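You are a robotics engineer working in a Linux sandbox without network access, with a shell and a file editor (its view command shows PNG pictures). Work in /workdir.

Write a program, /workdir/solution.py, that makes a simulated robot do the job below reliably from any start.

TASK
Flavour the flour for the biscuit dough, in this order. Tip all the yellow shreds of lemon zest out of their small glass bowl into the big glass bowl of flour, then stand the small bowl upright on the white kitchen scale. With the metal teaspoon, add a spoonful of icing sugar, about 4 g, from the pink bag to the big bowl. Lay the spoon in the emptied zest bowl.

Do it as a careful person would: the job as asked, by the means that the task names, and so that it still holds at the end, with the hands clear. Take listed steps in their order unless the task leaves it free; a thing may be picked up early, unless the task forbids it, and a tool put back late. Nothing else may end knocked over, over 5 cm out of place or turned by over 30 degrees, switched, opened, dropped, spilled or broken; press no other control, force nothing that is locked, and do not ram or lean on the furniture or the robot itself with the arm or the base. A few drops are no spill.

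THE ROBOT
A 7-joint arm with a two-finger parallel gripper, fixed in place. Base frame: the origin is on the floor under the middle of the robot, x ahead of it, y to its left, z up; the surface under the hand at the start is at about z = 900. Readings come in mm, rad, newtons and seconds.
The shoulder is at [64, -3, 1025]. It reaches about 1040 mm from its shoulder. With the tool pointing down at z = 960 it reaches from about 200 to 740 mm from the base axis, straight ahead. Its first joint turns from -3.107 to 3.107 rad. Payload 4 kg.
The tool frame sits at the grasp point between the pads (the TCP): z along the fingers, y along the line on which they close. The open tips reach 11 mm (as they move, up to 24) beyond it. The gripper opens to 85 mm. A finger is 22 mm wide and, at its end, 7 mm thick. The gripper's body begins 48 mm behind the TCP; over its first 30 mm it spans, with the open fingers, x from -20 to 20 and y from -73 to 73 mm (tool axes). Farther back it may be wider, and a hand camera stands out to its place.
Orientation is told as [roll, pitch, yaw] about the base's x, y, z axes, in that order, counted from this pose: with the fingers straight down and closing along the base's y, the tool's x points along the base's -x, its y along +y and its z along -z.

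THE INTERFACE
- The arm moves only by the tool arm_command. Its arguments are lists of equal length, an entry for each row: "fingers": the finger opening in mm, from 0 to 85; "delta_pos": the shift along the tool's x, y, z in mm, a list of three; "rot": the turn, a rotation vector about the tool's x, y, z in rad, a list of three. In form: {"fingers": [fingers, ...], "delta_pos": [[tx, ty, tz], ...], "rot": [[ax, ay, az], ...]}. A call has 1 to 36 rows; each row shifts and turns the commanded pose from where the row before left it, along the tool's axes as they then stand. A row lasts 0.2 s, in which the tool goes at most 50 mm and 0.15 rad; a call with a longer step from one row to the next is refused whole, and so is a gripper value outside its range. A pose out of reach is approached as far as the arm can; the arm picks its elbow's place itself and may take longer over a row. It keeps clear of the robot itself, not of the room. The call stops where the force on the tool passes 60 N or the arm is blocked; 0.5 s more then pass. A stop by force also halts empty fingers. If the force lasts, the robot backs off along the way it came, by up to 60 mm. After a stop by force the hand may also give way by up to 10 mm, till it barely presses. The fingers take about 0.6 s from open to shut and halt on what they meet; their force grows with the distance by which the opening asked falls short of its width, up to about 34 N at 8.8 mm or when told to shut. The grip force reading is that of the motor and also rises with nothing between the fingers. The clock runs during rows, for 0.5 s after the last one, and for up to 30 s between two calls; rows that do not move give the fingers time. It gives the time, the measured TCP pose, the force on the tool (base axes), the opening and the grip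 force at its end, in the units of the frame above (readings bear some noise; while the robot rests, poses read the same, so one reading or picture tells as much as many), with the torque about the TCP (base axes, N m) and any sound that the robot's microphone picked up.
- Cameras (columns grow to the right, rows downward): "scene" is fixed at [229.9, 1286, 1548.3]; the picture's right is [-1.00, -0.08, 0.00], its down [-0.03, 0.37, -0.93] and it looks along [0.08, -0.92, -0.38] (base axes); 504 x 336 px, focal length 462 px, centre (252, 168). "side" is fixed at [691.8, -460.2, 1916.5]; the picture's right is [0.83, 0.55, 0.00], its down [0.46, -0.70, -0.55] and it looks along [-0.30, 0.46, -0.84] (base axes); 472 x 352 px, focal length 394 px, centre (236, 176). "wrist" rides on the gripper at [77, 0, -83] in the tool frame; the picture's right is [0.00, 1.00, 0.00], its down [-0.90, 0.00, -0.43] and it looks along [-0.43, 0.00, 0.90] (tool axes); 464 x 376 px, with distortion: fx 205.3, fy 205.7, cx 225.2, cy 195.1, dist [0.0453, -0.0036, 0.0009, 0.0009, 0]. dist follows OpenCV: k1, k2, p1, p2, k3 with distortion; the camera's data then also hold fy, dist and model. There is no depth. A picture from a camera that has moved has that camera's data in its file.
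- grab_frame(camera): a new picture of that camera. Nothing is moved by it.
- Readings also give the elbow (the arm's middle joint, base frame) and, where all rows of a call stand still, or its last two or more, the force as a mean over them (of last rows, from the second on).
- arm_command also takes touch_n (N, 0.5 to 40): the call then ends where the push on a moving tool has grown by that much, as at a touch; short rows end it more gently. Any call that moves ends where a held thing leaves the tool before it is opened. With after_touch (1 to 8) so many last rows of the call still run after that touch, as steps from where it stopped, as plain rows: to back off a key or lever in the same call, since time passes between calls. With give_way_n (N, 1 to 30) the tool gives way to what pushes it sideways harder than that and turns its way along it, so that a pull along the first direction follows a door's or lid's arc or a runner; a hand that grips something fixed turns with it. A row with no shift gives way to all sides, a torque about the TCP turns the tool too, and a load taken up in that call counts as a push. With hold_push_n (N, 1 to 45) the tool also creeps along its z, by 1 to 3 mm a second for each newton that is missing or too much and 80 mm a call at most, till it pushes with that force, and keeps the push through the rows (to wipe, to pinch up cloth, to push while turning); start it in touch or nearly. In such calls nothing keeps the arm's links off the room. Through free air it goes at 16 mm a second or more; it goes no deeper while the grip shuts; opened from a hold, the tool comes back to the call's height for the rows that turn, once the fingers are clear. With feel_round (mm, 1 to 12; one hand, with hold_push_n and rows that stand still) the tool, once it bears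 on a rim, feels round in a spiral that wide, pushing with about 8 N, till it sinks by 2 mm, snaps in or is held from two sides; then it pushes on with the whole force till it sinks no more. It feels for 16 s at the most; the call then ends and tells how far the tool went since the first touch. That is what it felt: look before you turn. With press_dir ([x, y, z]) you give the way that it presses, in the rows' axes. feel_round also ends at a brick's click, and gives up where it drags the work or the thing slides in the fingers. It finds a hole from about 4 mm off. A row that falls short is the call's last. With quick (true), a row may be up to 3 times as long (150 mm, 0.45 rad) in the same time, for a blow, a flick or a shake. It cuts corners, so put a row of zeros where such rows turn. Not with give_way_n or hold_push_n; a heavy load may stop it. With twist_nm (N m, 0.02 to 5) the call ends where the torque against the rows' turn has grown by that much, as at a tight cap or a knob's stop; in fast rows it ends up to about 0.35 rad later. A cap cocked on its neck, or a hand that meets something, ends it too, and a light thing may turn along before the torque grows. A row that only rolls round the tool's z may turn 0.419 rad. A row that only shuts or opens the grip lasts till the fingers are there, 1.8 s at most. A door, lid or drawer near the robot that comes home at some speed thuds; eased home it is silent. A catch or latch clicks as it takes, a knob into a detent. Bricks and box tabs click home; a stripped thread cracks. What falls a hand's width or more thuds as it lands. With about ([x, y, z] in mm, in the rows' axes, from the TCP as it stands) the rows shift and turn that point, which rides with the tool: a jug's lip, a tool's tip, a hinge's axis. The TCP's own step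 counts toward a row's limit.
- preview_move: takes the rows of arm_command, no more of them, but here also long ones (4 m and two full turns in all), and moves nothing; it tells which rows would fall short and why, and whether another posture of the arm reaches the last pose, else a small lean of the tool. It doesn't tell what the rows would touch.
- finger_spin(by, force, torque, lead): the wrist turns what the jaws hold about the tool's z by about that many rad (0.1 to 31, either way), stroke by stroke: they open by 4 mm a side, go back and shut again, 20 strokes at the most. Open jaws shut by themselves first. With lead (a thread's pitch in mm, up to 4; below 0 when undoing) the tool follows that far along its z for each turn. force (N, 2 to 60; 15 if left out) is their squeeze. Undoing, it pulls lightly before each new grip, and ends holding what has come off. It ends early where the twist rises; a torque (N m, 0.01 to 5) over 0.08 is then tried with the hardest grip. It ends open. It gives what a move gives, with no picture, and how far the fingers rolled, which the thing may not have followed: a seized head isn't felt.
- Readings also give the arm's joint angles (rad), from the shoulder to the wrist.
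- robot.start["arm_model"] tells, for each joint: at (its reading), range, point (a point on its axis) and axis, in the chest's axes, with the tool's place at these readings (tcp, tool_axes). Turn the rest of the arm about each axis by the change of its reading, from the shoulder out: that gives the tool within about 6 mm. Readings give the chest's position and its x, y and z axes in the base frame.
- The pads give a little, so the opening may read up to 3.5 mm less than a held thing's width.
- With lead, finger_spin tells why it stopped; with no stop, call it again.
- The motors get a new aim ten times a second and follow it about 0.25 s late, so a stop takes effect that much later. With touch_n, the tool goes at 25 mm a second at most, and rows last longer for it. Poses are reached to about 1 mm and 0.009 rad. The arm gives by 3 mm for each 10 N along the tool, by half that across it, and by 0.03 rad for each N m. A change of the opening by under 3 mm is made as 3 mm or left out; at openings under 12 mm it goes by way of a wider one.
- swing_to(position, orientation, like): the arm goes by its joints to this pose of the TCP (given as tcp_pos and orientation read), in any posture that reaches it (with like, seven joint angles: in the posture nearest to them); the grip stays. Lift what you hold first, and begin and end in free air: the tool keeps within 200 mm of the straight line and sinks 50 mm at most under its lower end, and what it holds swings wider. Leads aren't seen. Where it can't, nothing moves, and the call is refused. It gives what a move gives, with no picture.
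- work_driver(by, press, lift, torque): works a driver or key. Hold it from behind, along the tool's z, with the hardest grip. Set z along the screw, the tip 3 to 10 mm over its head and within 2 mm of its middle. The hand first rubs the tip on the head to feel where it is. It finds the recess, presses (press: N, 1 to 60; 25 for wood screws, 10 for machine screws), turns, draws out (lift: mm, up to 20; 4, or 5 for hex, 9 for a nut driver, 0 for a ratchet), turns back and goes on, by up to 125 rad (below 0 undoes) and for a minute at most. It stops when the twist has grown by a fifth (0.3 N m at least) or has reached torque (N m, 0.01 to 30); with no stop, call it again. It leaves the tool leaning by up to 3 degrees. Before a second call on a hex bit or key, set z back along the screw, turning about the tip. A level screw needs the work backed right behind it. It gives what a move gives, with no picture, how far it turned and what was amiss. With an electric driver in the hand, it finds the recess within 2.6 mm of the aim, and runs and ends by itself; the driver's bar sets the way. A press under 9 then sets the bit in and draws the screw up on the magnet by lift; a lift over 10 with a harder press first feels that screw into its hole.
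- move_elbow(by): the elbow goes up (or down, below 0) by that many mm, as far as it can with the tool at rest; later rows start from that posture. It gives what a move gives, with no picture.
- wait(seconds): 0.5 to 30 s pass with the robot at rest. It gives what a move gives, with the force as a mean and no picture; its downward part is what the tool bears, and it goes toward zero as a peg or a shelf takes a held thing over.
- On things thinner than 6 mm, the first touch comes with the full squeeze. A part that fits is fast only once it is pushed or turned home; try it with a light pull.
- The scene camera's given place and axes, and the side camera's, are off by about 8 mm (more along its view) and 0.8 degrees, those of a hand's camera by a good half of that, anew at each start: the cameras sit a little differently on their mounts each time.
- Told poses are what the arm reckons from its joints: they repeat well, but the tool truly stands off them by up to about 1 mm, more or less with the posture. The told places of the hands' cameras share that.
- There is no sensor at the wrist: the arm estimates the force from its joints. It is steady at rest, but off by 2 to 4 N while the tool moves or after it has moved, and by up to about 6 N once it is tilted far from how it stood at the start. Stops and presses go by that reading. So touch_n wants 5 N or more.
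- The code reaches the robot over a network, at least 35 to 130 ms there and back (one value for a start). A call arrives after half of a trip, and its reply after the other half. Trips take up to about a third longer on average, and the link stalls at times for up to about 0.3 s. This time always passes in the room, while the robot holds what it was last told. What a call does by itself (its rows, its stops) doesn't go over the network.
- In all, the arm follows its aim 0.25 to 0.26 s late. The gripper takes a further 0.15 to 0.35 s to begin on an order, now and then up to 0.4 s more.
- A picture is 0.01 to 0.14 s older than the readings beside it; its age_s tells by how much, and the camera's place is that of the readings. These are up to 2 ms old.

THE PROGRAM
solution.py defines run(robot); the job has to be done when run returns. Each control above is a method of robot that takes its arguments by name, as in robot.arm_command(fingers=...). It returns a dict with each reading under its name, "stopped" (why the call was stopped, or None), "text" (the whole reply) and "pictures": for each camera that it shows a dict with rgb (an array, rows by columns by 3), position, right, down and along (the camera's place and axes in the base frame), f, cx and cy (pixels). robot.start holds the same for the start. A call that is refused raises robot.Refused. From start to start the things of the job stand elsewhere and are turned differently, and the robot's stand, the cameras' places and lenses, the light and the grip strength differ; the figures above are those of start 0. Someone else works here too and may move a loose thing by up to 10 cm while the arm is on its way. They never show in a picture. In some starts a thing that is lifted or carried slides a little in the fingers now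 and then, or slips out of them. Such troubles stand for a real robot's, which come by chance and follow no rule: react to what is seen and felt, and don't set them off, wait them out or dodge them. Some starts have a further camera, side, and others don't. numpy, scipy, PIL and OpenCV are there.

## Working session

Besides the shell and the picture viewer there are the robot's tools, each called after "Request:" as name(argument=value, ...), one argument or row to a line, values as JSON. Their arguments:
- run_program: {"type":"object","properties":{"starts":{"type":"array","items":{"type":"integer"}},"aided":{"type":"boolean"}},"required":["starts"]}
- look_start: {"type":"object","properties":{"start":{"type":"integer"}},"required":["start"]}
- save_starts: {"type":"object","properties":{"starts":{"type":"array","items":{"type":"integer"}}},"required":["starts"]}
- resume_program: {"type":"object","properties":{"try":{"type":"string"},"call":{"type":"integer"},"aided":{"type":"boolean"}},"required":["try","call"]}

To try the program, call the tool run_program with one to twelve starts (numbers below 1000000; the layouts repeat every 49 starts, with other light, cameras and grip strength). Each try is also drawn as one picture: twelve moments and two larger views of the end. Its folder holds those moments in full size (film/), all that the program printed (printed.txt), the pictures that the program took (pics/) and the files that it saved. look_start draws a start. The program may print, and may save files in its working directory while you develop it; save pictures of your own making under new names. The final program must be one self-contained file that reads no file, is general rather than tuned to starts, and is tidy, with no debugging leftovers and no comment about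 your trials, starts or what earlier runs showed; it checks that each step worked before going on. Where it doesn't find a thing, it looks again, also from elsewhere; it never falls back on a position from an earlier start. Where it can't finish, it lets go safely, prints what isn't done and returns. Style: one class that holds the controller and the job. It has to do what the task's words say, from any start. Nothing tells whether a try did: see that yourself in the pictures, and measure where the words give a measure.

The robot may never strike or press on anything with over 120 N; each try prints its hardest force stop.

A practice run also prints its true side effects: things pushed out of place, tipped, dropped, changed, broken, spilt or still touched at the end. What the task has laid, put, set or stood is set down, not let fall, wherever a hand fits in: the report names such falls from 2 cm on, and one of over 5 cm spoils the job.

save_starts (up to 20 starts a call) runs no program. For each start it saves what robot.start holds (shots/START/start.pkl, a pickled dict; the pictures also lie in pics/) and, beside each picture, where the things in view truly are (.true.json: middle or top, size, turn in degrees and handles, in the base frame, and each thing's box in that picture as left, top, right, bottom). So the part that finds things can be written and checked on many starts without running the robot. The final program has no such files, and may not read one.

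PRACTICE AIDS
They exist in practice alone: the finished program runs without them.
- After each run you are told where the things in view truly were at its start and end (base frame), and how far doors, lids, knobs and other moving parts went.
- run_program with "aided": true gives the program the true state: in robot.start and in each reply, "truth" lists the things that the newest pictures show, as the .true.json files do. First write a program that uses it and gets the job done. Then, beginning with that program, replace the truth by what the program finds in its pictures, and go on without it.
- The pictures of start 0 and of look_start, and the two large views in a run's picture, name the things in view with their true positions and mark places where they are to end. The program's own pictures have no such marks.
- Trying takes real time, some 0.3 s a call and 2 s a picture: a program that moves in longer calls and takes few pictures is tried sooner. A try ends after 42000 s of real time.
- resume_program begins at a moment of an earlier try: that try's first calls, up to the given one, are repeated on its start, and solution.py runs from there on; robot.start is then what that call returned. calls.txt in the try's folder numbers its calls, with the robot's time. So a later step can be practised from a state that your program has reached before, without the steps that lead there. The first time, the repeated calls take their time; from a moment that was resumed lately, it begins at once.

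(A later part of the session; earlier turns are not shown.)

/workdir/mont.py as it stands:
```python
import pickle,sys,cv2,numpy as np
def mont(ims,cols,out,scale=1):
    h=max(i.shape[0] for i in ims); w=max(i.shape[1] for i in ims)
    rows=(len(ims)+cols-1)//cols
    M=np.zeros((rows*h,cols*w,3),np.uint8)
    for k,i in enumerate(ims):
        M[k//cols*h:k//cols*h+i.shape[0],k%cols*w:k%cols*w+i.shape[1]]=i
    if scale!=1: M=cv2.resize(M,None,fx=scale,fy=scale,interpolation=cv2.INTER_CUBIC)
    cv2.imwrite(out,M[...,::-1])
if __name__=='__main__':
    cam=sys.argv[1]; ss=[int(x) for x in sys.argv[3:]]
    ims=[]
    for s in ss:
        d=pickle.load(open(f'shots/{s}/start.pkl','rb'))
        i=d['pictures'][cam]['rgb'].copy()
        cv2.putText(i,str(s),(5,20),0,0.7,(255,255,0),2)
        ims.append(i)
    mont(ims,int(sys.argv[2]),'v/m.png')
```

```bash
cd /workdir && cat cal.py geo.py show.py && for i in 1 2 3 4 5 6; do echo "#### p$i"; cat p$i.py; done; python3 show.py runs/014_start0 3 1.2 c1 c2 d20 d35 d50 d65 d80 e es
```

```text
import numpy as np, cv2, time
from scipy.optimize import least_squares
from scipy.spatial.transform import Rotation as Rot
from geo import *
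TOP=900.
class View:
    def __init__(s,pic,fix=np.zeros(6)):
        s.rgb=pic['rgb']; s.p0=np.array(pic['position'],float)
        s.A0=Rot.from_matrix(np.array([pic['right'],pic['down'],pic['along']]).T).as_matrix()
        s.K=np.array([[pic['f'],0,pic['cx']],[0,pic.get('fy',pic['f']),pic['cy']],[0,0,1]])
        s.dist=np.array(pic.get('dist',np.zeros(5)),float); s.correct(fix)
    def correct(s,fix):
        s.p=s.p0+s.A0@fix[:3]; s.A=s.A0@Rot.from_rotvec(fix[3:]).as_matrix()
    def pixels(s,P):
        d=(np.asarray(P,float)-s.p)@s.A; z=np.maximum(d[...,2],1e-3)
        x,y=np.clip(d[...,0]/z,-2,2),np.clip(d[...,1]/z,-2,2)
        k1,k2,p1,p2,k3=s.dist; r2=x*x+y*y; k=1+r2*(k1+r2*(k2+r2*k3))
        return np.stack([s.K[0,2]+s.K[0,0]*(x*k+2*p1*x*y+p2*(r2+2*x*x)),s.K[1,2]+s.K[1,1]*(y*k+p1*(r2+2*y*y)+2*p2*x*y)],-1)
    def rays(s,uv):
        n=cv2.undistortPoints(np.array(uv,float).reshape(-1,1,2),s.K,s.dist).reshape(-1,2)
        return np.c_[n,np.ones(len(n))]
    def on_level(s,uv,z):
        d=s.rays(uv)@s.A.T
        return s.p+d*((z-s.p[2])/d[:,2])[:,None]
    def sample(s,P,img=None):
        m=s.pixels(P).astype(np.float32)
        return cv2.remap(s.rgb if img is None else img,m[...,0],m[...,1],cv2.INTER_LINEAR)
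RES=1.5
X,Y=np.meshgrid(np.arange(150,950,RES),np.arange(-600,750,RES),indexing='ij')
G=np.stack([X,Y,np.full_like(X,TOP)],-1)
def veins(v):
    o=v.sample(G,v.rgb.astype(np.float32))
    g=np.log(o.mean(-1)+5)
    h=cv2.GaussianBlur(g,(0,0),1.0)-cv2.GaussianBlur(g,(0,0),4)
    far=np.linalg.norm(G-v.p,axis=-1)
    bad=(np.abs(h)>0.035)|(o.min(-1)<50)|(o.max(-1)>250)|(far>2.0*(v.p[2]-TOP))
    ok=cv2.dilate(bad.astype(np.uint8),np.ones((9,9),np.uint8))==0
    return (h*ok).astype(np.float32),ok
def pairs(views,half=16,reach=10):
    maps=[veins(v) for v in views]; out=[]
    cover=[cv2.blur(ok.astype(np.float32),(2*half+1,)*2)>0.75 for h,ok in maps]
    m=half+reach
    for i in range(len(views)):
        for j in range(i):
            both=(cover[i]&cover[j])[m:-m:half,m:-m:half]
            for a,b in np.argwhere(both)*half+m:
                c=cv2.matchTemplate(maps[j][0][a-m:a+m+1,b-m:b+m+1],maps[i][0][a-half:a+half+1,b-half:b+half+1],cv2.TM_CCOEFF_NORMED)
                u,w=np.unravel_index(c.argmax(),c.shape)
                if c[u,w]<0.5 or min(u,w)==0 or max(u,w)==2*reach: continue
                n=c[u-1:u+2,w-1:w+2]
                gr=np.array([n[2,1]-n[0,1],n[1,2]-n[1,0]])/2
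                xy=(n[2,2]+n[0,0]-n[0,2]-n[2,0])/4
                H=-np.array([[n[2,1]+n[0,1]-2*n[1,1],xy],[xy,n[1,2]+n[1,0]-2*n[1,1]]])
                if np.linalg.eigvalsh(H)[0]<0.01: continue
                d=(np.array([u,w])-reach+np.linalg.solve(H,gr))*RES
                out.append((i,j,views[i].rays(views[i].pixels(G[a,b]))[0],views[j].rays(views[j].pixels(G[a,b]+[*d,0]))[0]))
    return out
def solve(views,M,x0):
    I,J,ri,rj=(np.array(x) for x in zip(*M))
    P0=np.array([v.p0 for v in views]); A0=np.array([v.A0 for v in views])
    def hit(x,k,r):
        p=(P0+A0@x[:3])[k]; d=np.einsum('nij,nj->ni',(A0@Rot.from_rotvec(x[3:]).as_matrix())[k],r)
        return p[:,:2]+d[:,:2]*((TOP-p[:,2])/d[:,2])[:,None]
    def res(x): return np.r_[(hit(x,I,ri)-hit(x,J,rj)).ravel(),x[:3]/4,x[3:]/0.008]
    x=x0
    for f in (4,1): x=least_squares(res,x,loss='cauchy',f_scale=f,x_scale=[1,1,1,.003,.003,.003]).x
    e=np.linalg.norm(res(x)[:-6].reshape(-1,2),axis=1)
    return x,e
def calibrate(views,verbose=True):
    x=np.zeros(6)
    for it in range(2):
        M=pairs(views); x,e=solve(views,M,x)
        for v in views: v.correct(x)
        if verbose: print(len(M),x[:3].round(2),np.degrees(x[3:]).round(2),np.median(e).round(2),(e<1.5).mean().round(2))
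    return x
if __name__=='__main__':
    for d,s,ns in (('runs/005_start10/',10,['over','zest0','zest1','spoon0','spoon1','scale0']),('runs/005_start10/',10,['over','zest0','spoon0']),('runs/004_start0/',0,['bag0','bag1','bag2','bag3'])):
        t=time.time()
        V=[View(load(d+n+'.pkl')['pic']) for n in ns]+[View(load(f'shots/{s}/start.pkl')['pictures']['wrist'])]
        x=calibrate(V); print(time.time()-t); np.save(f'fix{s}_{len(ns)}.npy',x)
import numpy as np, cv2, pickle
def project(pic, P):
    P=np.asarray(P,float); d=P-pic['position']
    z=d@pic['along']; x=(d@pic['right'])/z; y=(d@pic['down'])/z
    if 'dist' in pic:
        k1,k2,p1,p2,k3=pic['dist']; r2=x*x+y*y; s=1+k1*r2+k2*r2*r2+k3*r2**3
        x,y=x*s+2*p1*x*y+p2*(r2+2*x*x), y*s+p1*(r2+2*y*y)+2*p2*x*y
    return np.stack([pic['cx']+pic['f']*x, pic['cy']+pic.get('fy',pic['f'])*y],-1)
def plane(pic,o,u,v,ur,vr,res):
    U,V=np.meshgrid(np.arange(ur[0],ur[1],res),np.arange(vr[1],vr[0],-res))
    P=np.array(o,float)+U[...,None]*np.array(u)+V[...,None]*np.array(v)
    m=project(pic,P).astype(np.float32)
    return cv2.remap(pic['rgb'],m[...,0],m[...,1],cv2.INTER_CUBIC)
def grid(im,ur,vr,res,step=10,col=(255,255,0)):
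    im=im.copy()
    for u in range(int(np.ceil(ur[0]/step)*step),int(ur[1]),step):
        x=int((u-ur[0])/res)
        for v in range(int(np.ceil(vr[0]/step)*step),int(vr[1]),step):
            y=int((vr[1]-v)/res); cv2.drawMarker(im,(x,y),col,cv2.MARKER_CROSS,5,1)
        cv2.putText(im,str(u),(x-10,12),0,0.35,(255,0,0),1)
    for v in range(int(np.ceil(vr[0]/step)*step),int(vr[1]),step):
        cv2.putText(im,str(v),(0,int((vr[1]-v)/res)+4),0,0.35,(255,0,0),1)
    return im
def load(f): return pickle.load(open(f,'rb'))
import pickle,sys,cv2
from mont import mont
d=sys.argv[1]; cols=int(sys.argv[2]); sc=float(sys.argv[3])
ims=[]
for n in sys.argv[4:]:
    i=pickle.load(open(f'{d}/{n}.pkl','rb'))['pic']['rgb'].copy()
    cv2.putText(i,n,(5,15),0,0.5,(255,255,0),1)
    ims.append(i)
mont(ims,cols,'v/m.png',sc)
#### p1
def run(robot):
    T = truth(robot.start)
    a = Arm(robot)
    a.go([400,100,1200], rz(D(90)) @ DOWN)
    a.go([400,100,1200], rz(D(180)) @ DOWN)
    a.shot('over')
    a.preview([([500,100,1100], rz(D(180)) @ DOWN), ([900,100,1000], rz(D(180)) @ DOWN)])
    a.preview([([500,100,1100], rz(D(180)) @ DOWN)])
    z = np.array(T['zest bowl']['centre'])
    a.look(z, 200, yaw=D(180)); a.shot('zest0')
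    a.look(z, 200, yaw=D(180), lean=D(-25)); a.shot('zest1')
    a.go([400,250,1100], rz(D(200)) @ DOWN)
    a.look(z, 230, yaw=D(280), lean=D(-75)); a.shot('zest2')
    a.go([400,300,1100], rz(D(200)) @ DOWN)
    a.go([400,300,1100], rz(D(90)) @ DOWN)
    s = np.array(T['teaspoon']['centre'])
    a.look(s, 160, yaw=D(83), lean=D(-10)); a.shot('spoon0')
    a.look(s, 135, yaw=D(83), lean=D(-30)); a.shot('spoon1')
    a.look(s, 130, yaw=D(83), lean=D(-60)); a.shot('spoon2')
    a.look(s, 140, yaw=D(83), lean=D(-77)); a.shot('spoon3')
    a.go([450,300,1100], rz(D(90)) @ DOWN)
    s = np.array(T['kitchen scale pan']['top'])
    a.look(s, 200, yaw=D(100), lean=D(-30)); a.shot('scale0')
#### p2
def rep(a, name, what, cam='wrist'):
    a.shot(name, cam)
    t = pickle.load(open(name + '.pkl', 'rb'))['truth']
    for x in t:
        if x['name'] in what: print('  ', name, {k: v for k, v in x.items() if k != 'box'})
def run(robot):
    T = truth(robot.start)
    a = Arm(robot)
    Z = np.array(T['zest bowl']['centre']); Z[2] = 965
    B = np.array(T['glass mixing bowl']['centre'])
    gR = ry(-D(30)) @ DOWN
    gR = rx(D(-8)) @ gR
    gp = np.array([0, 70.0, -8])
    Rb = rz(D(90))
    a.go(Z + Rb @ gp + [0, 0, 150], rz(D(90)) @ DOWN, grip=40)
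    a.go(Z + Rb @ gp + [0, 0, 60], Rb @ gR)
    rep(a, 'pre', ['zest bowl'])
    a.go(Z + Rb @ gp, step=10, touch_n=10)
    rep(a, 'at', ['zest bowl'])
    a.go(a.p, grip=0); a.go(a.p, grip=0)
    rep(a, 'closed', ['zest bowl'])
    a.go(a.p + [0, 0, 30], step=10)
    print(robot.wait(seconds=1)['text'])
    rep(a, 'lift', ['zest bowl'])
    rep(a, 'lifts', ['zest bowl'], 'scene')
    a.go(a.p + [0, 0, 130], step=25)
    def pose(al):
        R = Rb @ ry(D(al))
        lip = np.array([B[0], B[1], 1075 + max(0, 60 - al) * 0.8])
        c = lip - R @ np.array([75, 0, 0])
        return c + R @ gp, R @ gR
    a.go(*pose(0), step=25)
    prev = 0
    for al in (40, 70, 90, 105, 120, 135):
        a.send(a.rows([pose(x) for x in np.arange(prev + 5, al + 1, 5)]))
        prev = al
        robot.wait(seconds=1)
        rep(a, 'w%d' % al, ['zest bowl'])
        rep(a, 's%d' % al, [], 'side')
    a.send(a.rows([pose(x) for x in np.arange(130, -1, -5)]))
    rep(a, 'back', ['zest bowl'])
#### p3
def run(robot):
    a = Arm(robot); a.grip = 22
    K = kin_of(0)
    T = np.array([359, 476, 900.]); h = D(-82); gam = D(15)
    R = rz(h + np.pi) @ ry(gam) @ DOWN
    u = np.array([np.cos(h), np.sin(h), 0])
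    corner = T - u * 37
    p = corner - R @ np.array([-11, 0, 24.])
    a.go(p + [0, 0, 50], R, grip=22)
    a.go(p + [0, 0, 8], step=15)
    a.go(p + [0, 0, -6], step=1.5, touch_n=5)
    print('expected', p, a.p)
    rep(a, 'sp_at', ['teaspoon'])
    a.go(a.p + [0, 0, 0.5])
    a.go(a.p, grip=0); a.go(a.p)
    print(robot.wait(seconds=0.5)['mean force'])
    rep(a, 'sp_closed', ['teaspoon'])
    a.go(a.p + [0, 0, 40], step=10)
    rep(a, 'sp_lift', ['teaspoon'])
    a.go(a.p + [-20, -50, 280])
    print(a.last['text'])
    rep(a, 'sp_up', ['teaspoon'])
    a.go(a.p + [-50, -100, 0])
#### p4
def run(robot):
    a = Arm(robot); a.grip = 85
    K = kin_of(0)
    q0 = np.array(robot.start['joint angles'])
    qb = np.array([1.34, 0.7, 0.17, 0.71, 0.13, 2., -2.38])
    print([(q.round(2), K.fk(q)[0].round()) for q in K.stages(q0, qb)])
    def sw(q, like=True):
        p, R = K.fk(q)[:2]
        try:
            kw = dict(like=list(map(float, q))) if like else {}
            r = robot.swing_to(position=list(map(float, p)), orientation=Rot.from_matrix(R @ DOWN.T).as_euler('xyz').tolist(), **kw)
            print('ok', r['t'], p.round(), q.round(2), r['joint angles'], r['tcp_pos'], r['text'].split('chest axes')[1].split('\n', 1)[-1])
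            return r
        except robot.Refused as e:
            print('refused', p.round(), q.round(2), e)
    sw(q0 + [0, 0, 0, -0.1, 0, 0, 0])
    sw(q0 + [0, 0, 0, -0.2, 0, 0, 0.5])
    sw(K.reach(q0 + [-0.5, 0.2, -0.5, 0, 0, 0, 0], np.array([450, 200, 1200.])))
    sw(K.reach([0.4, 0.3, 0, 1.2, 0, 1.4, 0], np.array([450, 200, 1200.])))
    sw(K.reach([0.8, 0.3, 0, 1.2, 0, 1.4, -2], np.array([350, 350, 1200.])))
    sw(qb)
    sw(qb, False)
#### p5
def run(robot):
    a = Arm(robot); a.grip = 0
    K = kin_of(0)
    sp = spoon_of('/workdir/runs/012_start0/sp_lift.pkl', 19)
    G = np.array([327, -351, 0.]); h = D(84); U = np.array([np.cos(h), np.sin(h), 0])
    def at(u, z, th): return sp.pose(G + U * u + [0, 0, z], h, th)
    pts = [(0, 1085, 68), (0, 1010, 68), (10, 982, 66)] + [(u, z, min_pitch(u, z)) for u, z in [(22, 980), (21, 990), (20, 1000), (18, 1010), (17, 1020), (16, 1030), (15, 1040), (14, 1050), (14, 1060), (14, 1075)]]
    print(pts)
    path = [at(*x) for x in pts]
    a.go([350, 250, 1200])
    swing(a, K, [at(0, 1180, 30)] + path)
    rep(a, 'a0', ['teaspoon'])
    for k, x in enumerate(path):
        a.go(*x, step=(30 if k == 0 else 5), turn=(0.1 if k == 0 else 0.04))
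        if k in (0, 1, 3, 5, 7, 9, 12): rep(a, 'b%d' % k, ['teaspoon', 'bag of icing sugar'])
    a.go(*at(14, 1100, 0), step=10)
    rep(a, 'c0', ['teaspoon'])
#### p6
def run(robot):
    a = Arm(robot); a.grip = 0
    sp = spoon_of('/workdir/runs/012_start0/sp_lift.pkl', 19)
    a.go(*sp.pose([480, -130, 1080], D(110), 0), step=15, turn=0.05)
    rep(a, 'c1', ['teaspoon'])
    a.go(*sp.pose([644, 102, 1020], D(140), 0), step=15, turn=0.05)
    rep(a, 'c2', ['teaspoon'])
    for th, z in ((20, 990), (35, 980), (50, 975), (65, 975), (80, 975)):
        a.go(*sp.pose([644, 102, z], D(140), th), step=15, turn=0.08)
        rep(a, 'd%d' % th, ['teaspoon'])
    a.go(*sp.pose([600, 130, 1060], D(140), 20), step=15, turn=0.08)
    rep(a, 'e', ['teaspoon'])
    rep(a, 'es', ['teaspoon'], 'side')
```

View /workdir/v/m.png

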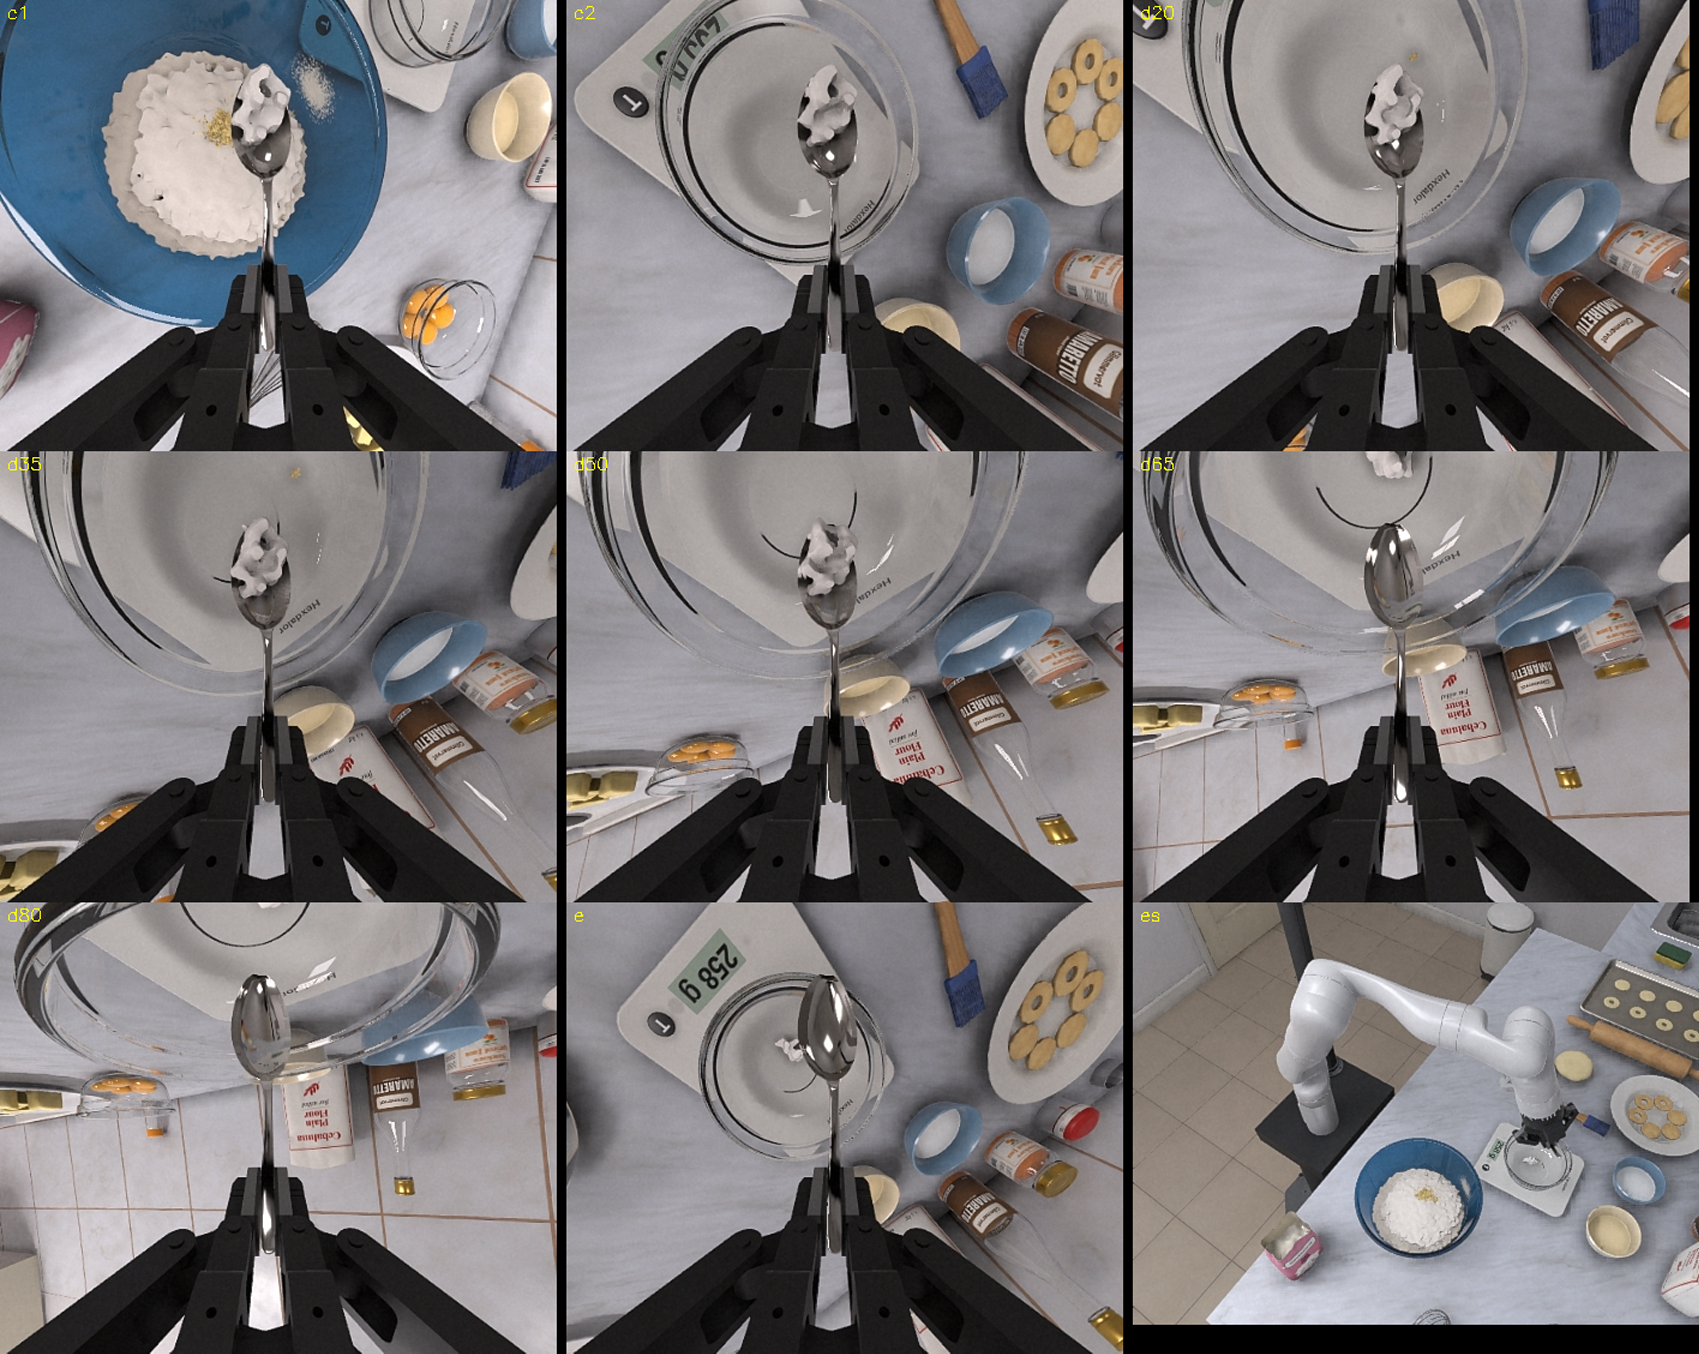

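```bash
cd /workdir && ls runs runs/013_start0 && cat runs/013_start0/printed.txt | cut -c1-260 | tail -50; python3 show.py runs/013_start0 3 1.2 a0 b0 b1 b3 b5 b7 b9 b12 c0
```

```text
runs:
004_start0
005_start10
006_start0
007_start0
008_start0
009_start0
010_start0
011_start0
012_start0
013_start0
014_start0

runs/013_start0:
a0.pkl
b0.pkl
b1.pkl
b12.pkl
b3.pkl
b5.pkl
b7.pkl
b9.pkl
c0.pkl
calls.txt
film
film.png
pics
printed.txt
solution.py
[(0, 1085, 68), (0, 1010, 68), (10, 982, 66), (22, 980, np.float64(57.0)), (21, 990, np.float64(54.0)), (20, 1000, np.float64(48.0)), (18, 1010, np.float64(42.5)), (17, 1020, np.float64(33.5)), (16, 1030, np.float64(23.5)), (15, 1040, np.float64(14.5)), (14, 1
move t=95.0 [ 350.5  249.9 1200.1] err [ 0.5 -0.1  0.1] 0.003 F [0.3, 1.0, -0.9] T [-0.08, -0.04, 0.01] w 8.0 g 34.1 None q [ 1.03  0.3   0.27  1.05  0.14  1.95 -2.16]
posture 0.29 (array([-1.44,  0.17, -0.41,  1.17, -0.06,  1.42,  2.59]), array([-1.65,  0.56, -0.68,  1.17, -0.08,  1.54,  2.5 ]))
 stage 102.8 [ 412.  -77. 1232.] [-0.22  0.1  -0.06  1.16  0.06  1.82  0.22] [-0.134, 0.094, 0.052, 1.162, 0.042, 1.817, 0.225]
swing 110.3 [-0.5  0.3  0.1] [-1.41, 0.164, -0.374, 1.175, -0.066, 1.421, 2.595] None : [[1.0, 0.0, 0.0], [0.0, 1.0, 0.0], [0.0, 0.0, 1.0]]
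   a0 {'centre': [322.0, -393.0, 1200.0], 'yaw': 83.0, 'tilt': 31, 'foot_top_z': [1158.0, 1242.0], 'handles': [[320.0, -410.0, 1210.0]]}
move t=112.3 [ 317.7 -367.  1164.8] err [-0.4  0.4  0. ] 0.004 F [-1.8, 1.2, 0.1] T [0.1, -0.09, 0.41] w 8.0 g 33.7 None q [-1.55 -0.25 -0.71  2.04  0.53  0.48  2.07]
   b0 {'centre': [324.0, -372.0, 1127.0], 'yaw': 82.0, 'tilt': 68, 'foot_top_z': [1059.0, 1194.0], 'handles': [[324.0, -379.0, 1145.0]]}
   b0 {'centre': [327.0, -351.0, 969.0], 'yaw': -96.0, 'tilt': 0, 'foot_top_z': [900.0, 1038.0]}
move t=115.9 [ 318.3 -367.1 1089.1] err [ 0.2  0.3 -0.7] 0.005 F [-2.3, 1.0, -0.1] T [0.04, -0.16, 0.46] w 8.0 g 33.2 None q [-2.02 -0.24 -1.15  2.22  0.87  0.22  1.67]
   b1 {'centre': [325.0, -372.0, 1051.0], 'yaw': 82.0, 'tilt': 68, 'foot_top_z': [984.0, 1119.0], 'handles': [[324.0, -379.0, 1069.0]]}
   b1 {'centre': [327.0, -351.0, 969.0], 'yaw': -96.0, 'tilt': 0, 'foot_top_z': [900.0, 1038.0]}
move t=117.8 [ 318.9 -360.1 1061.2] err [0.1 0.1 0.1] 0.003 F [-0.5, 0.2, 1.0] T [0.15, 0.09, 0.23] w 8.0 g 33.8 None q [-2.19 -0.26 -1.29  2.28  0.9   0.14  1.61]
move t=119.1 [ 319.5 -360.4 1055.5] err [ 0.7 -0.1  0.5] 0.004 F [-1.0, 1.1, -0.8] T [-0.25, 0.12, 0.34] w 8.0 g 33.6 None q [-1.86 -0.08 -1.04  2.17  0.66  0.35  1.87]
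   b3 {'centre': [327.0, -358.0, 1018.0], 'yaw': 83.0, 'tilt': 58, 'foot_top_z': [955.0, 1080.0], 'handles': [[326.0, -368.0, 1034.0]]}
   b3 {'centre': [327.0, -351.0, 969.0], 'yaw': -96.0, 'tilt': 0, 'foot_top_z': [900.0, 1038.0]}
move t=120.1 [ 318.7 -365.1 1063.2] err [ 0.4  0.1 -0. ] 0.003 F [-1.0, 0.9, -0.2] T [0.04, -0.06, 0.15] w 8.0 g 33.6 None q [-1.76 -0.07 -0.91  2.11  0.45  0.41  2.1 ]
move t=121.3 [ 317.9 -373.7 1068.7] err [ 0.5 -0.1 -0.4] 0.004 F [0.8, 1.9, -0.1] T [-0.17, 0.28, 0.12] w 8.0 g 33.9 None q [-1.71 -0.02 -0.81  2.01  0.22  0.53  2.34]
   b5 {'centre': [326.0, -366.0, 1032.0], 'yaw': 83.0, 'tilt': 49, 'foot_top_z': [975.0, 1089.0], 'handles': [[324.0, -379.0, 1046.0]]}
   b5 {'centre': [327.0, -351.0, 969.0], 'yaw': -96.0, 'tilt': 0, 'foot_top_z': [900.0, 1038.0]}
move t=122.5 [ 316.5 -381.6 1074.6] err [-0.1  0.4  0. ] 0.003 F [0.0, 2.0, -0.6] T [-0.19, 0.04, 0.1] w 8.0 g 33.4 None q [-1.72  0.03 -0.78  1.91  0.1   0.66  2.47]
move t=123.8 [ 315.1 -392.5 1075.9] err [-0.4 -0.1 -0.1] 0.005 F [-0.3, 2.8, -0.7] T [-0.49, 0.08, 0.03] w 8.0 g 33.9 None q [-1.74  0.13 -0.76  1.76  0.02  0.84  2.54]
   b7 {'centre': [324.0, -375.0, 1042.0], 'yaw': 83.0, 'tilt': 34, 'foot_top_z': [997.0, 1088.0], 'handles': [[323.0, -391.0, 1053.0]]}
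   b7 {'centre': [327.0, -351.0, 969.0], 'yaw': -96.0, 'tilt': 0, 'foot_top_z': [900.0, 1038.0]}
move t=125.4 [ 314.5 -402.  1075.4] err [0.1 0.2 0.6] 0.006 F [0.8, 1.2, -1.0] T [-0.22, 0.18, -0.01] w 8.0 g 33.5 None q [-1.72  0.27 -0.75  1.59  0.01  1.05  2.54]
move t=126.8 [ 313.8 -408.8 1073.8] err [0.1 0.5 0.2] 0.007 F [-0.7, 1.4, 0.9] T [-0.02, 0.0, 0.11] w 8.0 g 33.7 None q [-1.71  0.39 -0.73  1.44 -0.02  1.22  2.54]
   b9 {'centre': [324.0, -382.0, 1048.0], 'yaw': 83.0, 'tilt': 15, 'foot_top_z': [1023.0, 1073.0], 'handles': [[322.0, -400.0, 1053.0]]}
   b9 {'centre': [327.0, -351.0, 969.0], 'yaw': -96.0, 'tilt': 0, 'foot_top_z': [900.0, 1038.0]}
move t=128.2 [ 313.3 -413.3 1074.5] err [0.1 0.5 0.2] 0.007 F [0.2, 1.0, -1.0] T [0.03, 0.02, 0.08] w 8.0 g 33.5 None q [-1.69  0.48 -0.72  1.33 -0.04  1.35  2.52]
move t=129.5 [ 313.6 -415.3 1075.3] err [0.6 0.9 0.7] 0.005 F [0.2, 0.4, -1.1] T [0.08, 0.01, 0.2] w 8.0 g 33.6 None q [-1.66  0.57 -0.71  1.21 -0.06  1.49  2.5 ]
move t=130.7 [ 313.3 -415.9 1088.9] err [ 0.4  0.4 -0. ] 0.004 F [1.8, 0.3, -1.2] T [0.07, 0.19, 0.19] w 8.0 g 33.6 None q [-1.66  0.57 -0.71  1.16 -0.06  1.54  2.48]
   b12 {'centre': [324.0, -383.0, 1071.0], 'yaw': 83.0, 'tilt': 1, 'foot_top_z': [1063.0, 1079.0], 'handles': [[321.0, -402.0, 1071.0]]}
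   b12 {'centre': [327.0, -351.0, 969.0], 'yaw': -96.0, 'tilt': 0, 'foot_top_z': [900.0, 1038.0]}
move t=131.8 [ 312.3 -415.6 1114.2] err [-0.6  0.7  0.3] 0.004 F [1.8, 0.3, -0.3] T [-0.02, 0.26, 0.08] w 8.0 g 33.8 None q [-1.64  0.56 -0.71  1.09 -0.07  1.61  2.47]
   c0 {'centre': [323.0, -383.0, 1096.0], 'yaw': 83.0, 'tilt': 2, 'foot_top_z': [1088.0, 1104.0], 'handles': [[321.0, -402.0, 1096.0]]}
```

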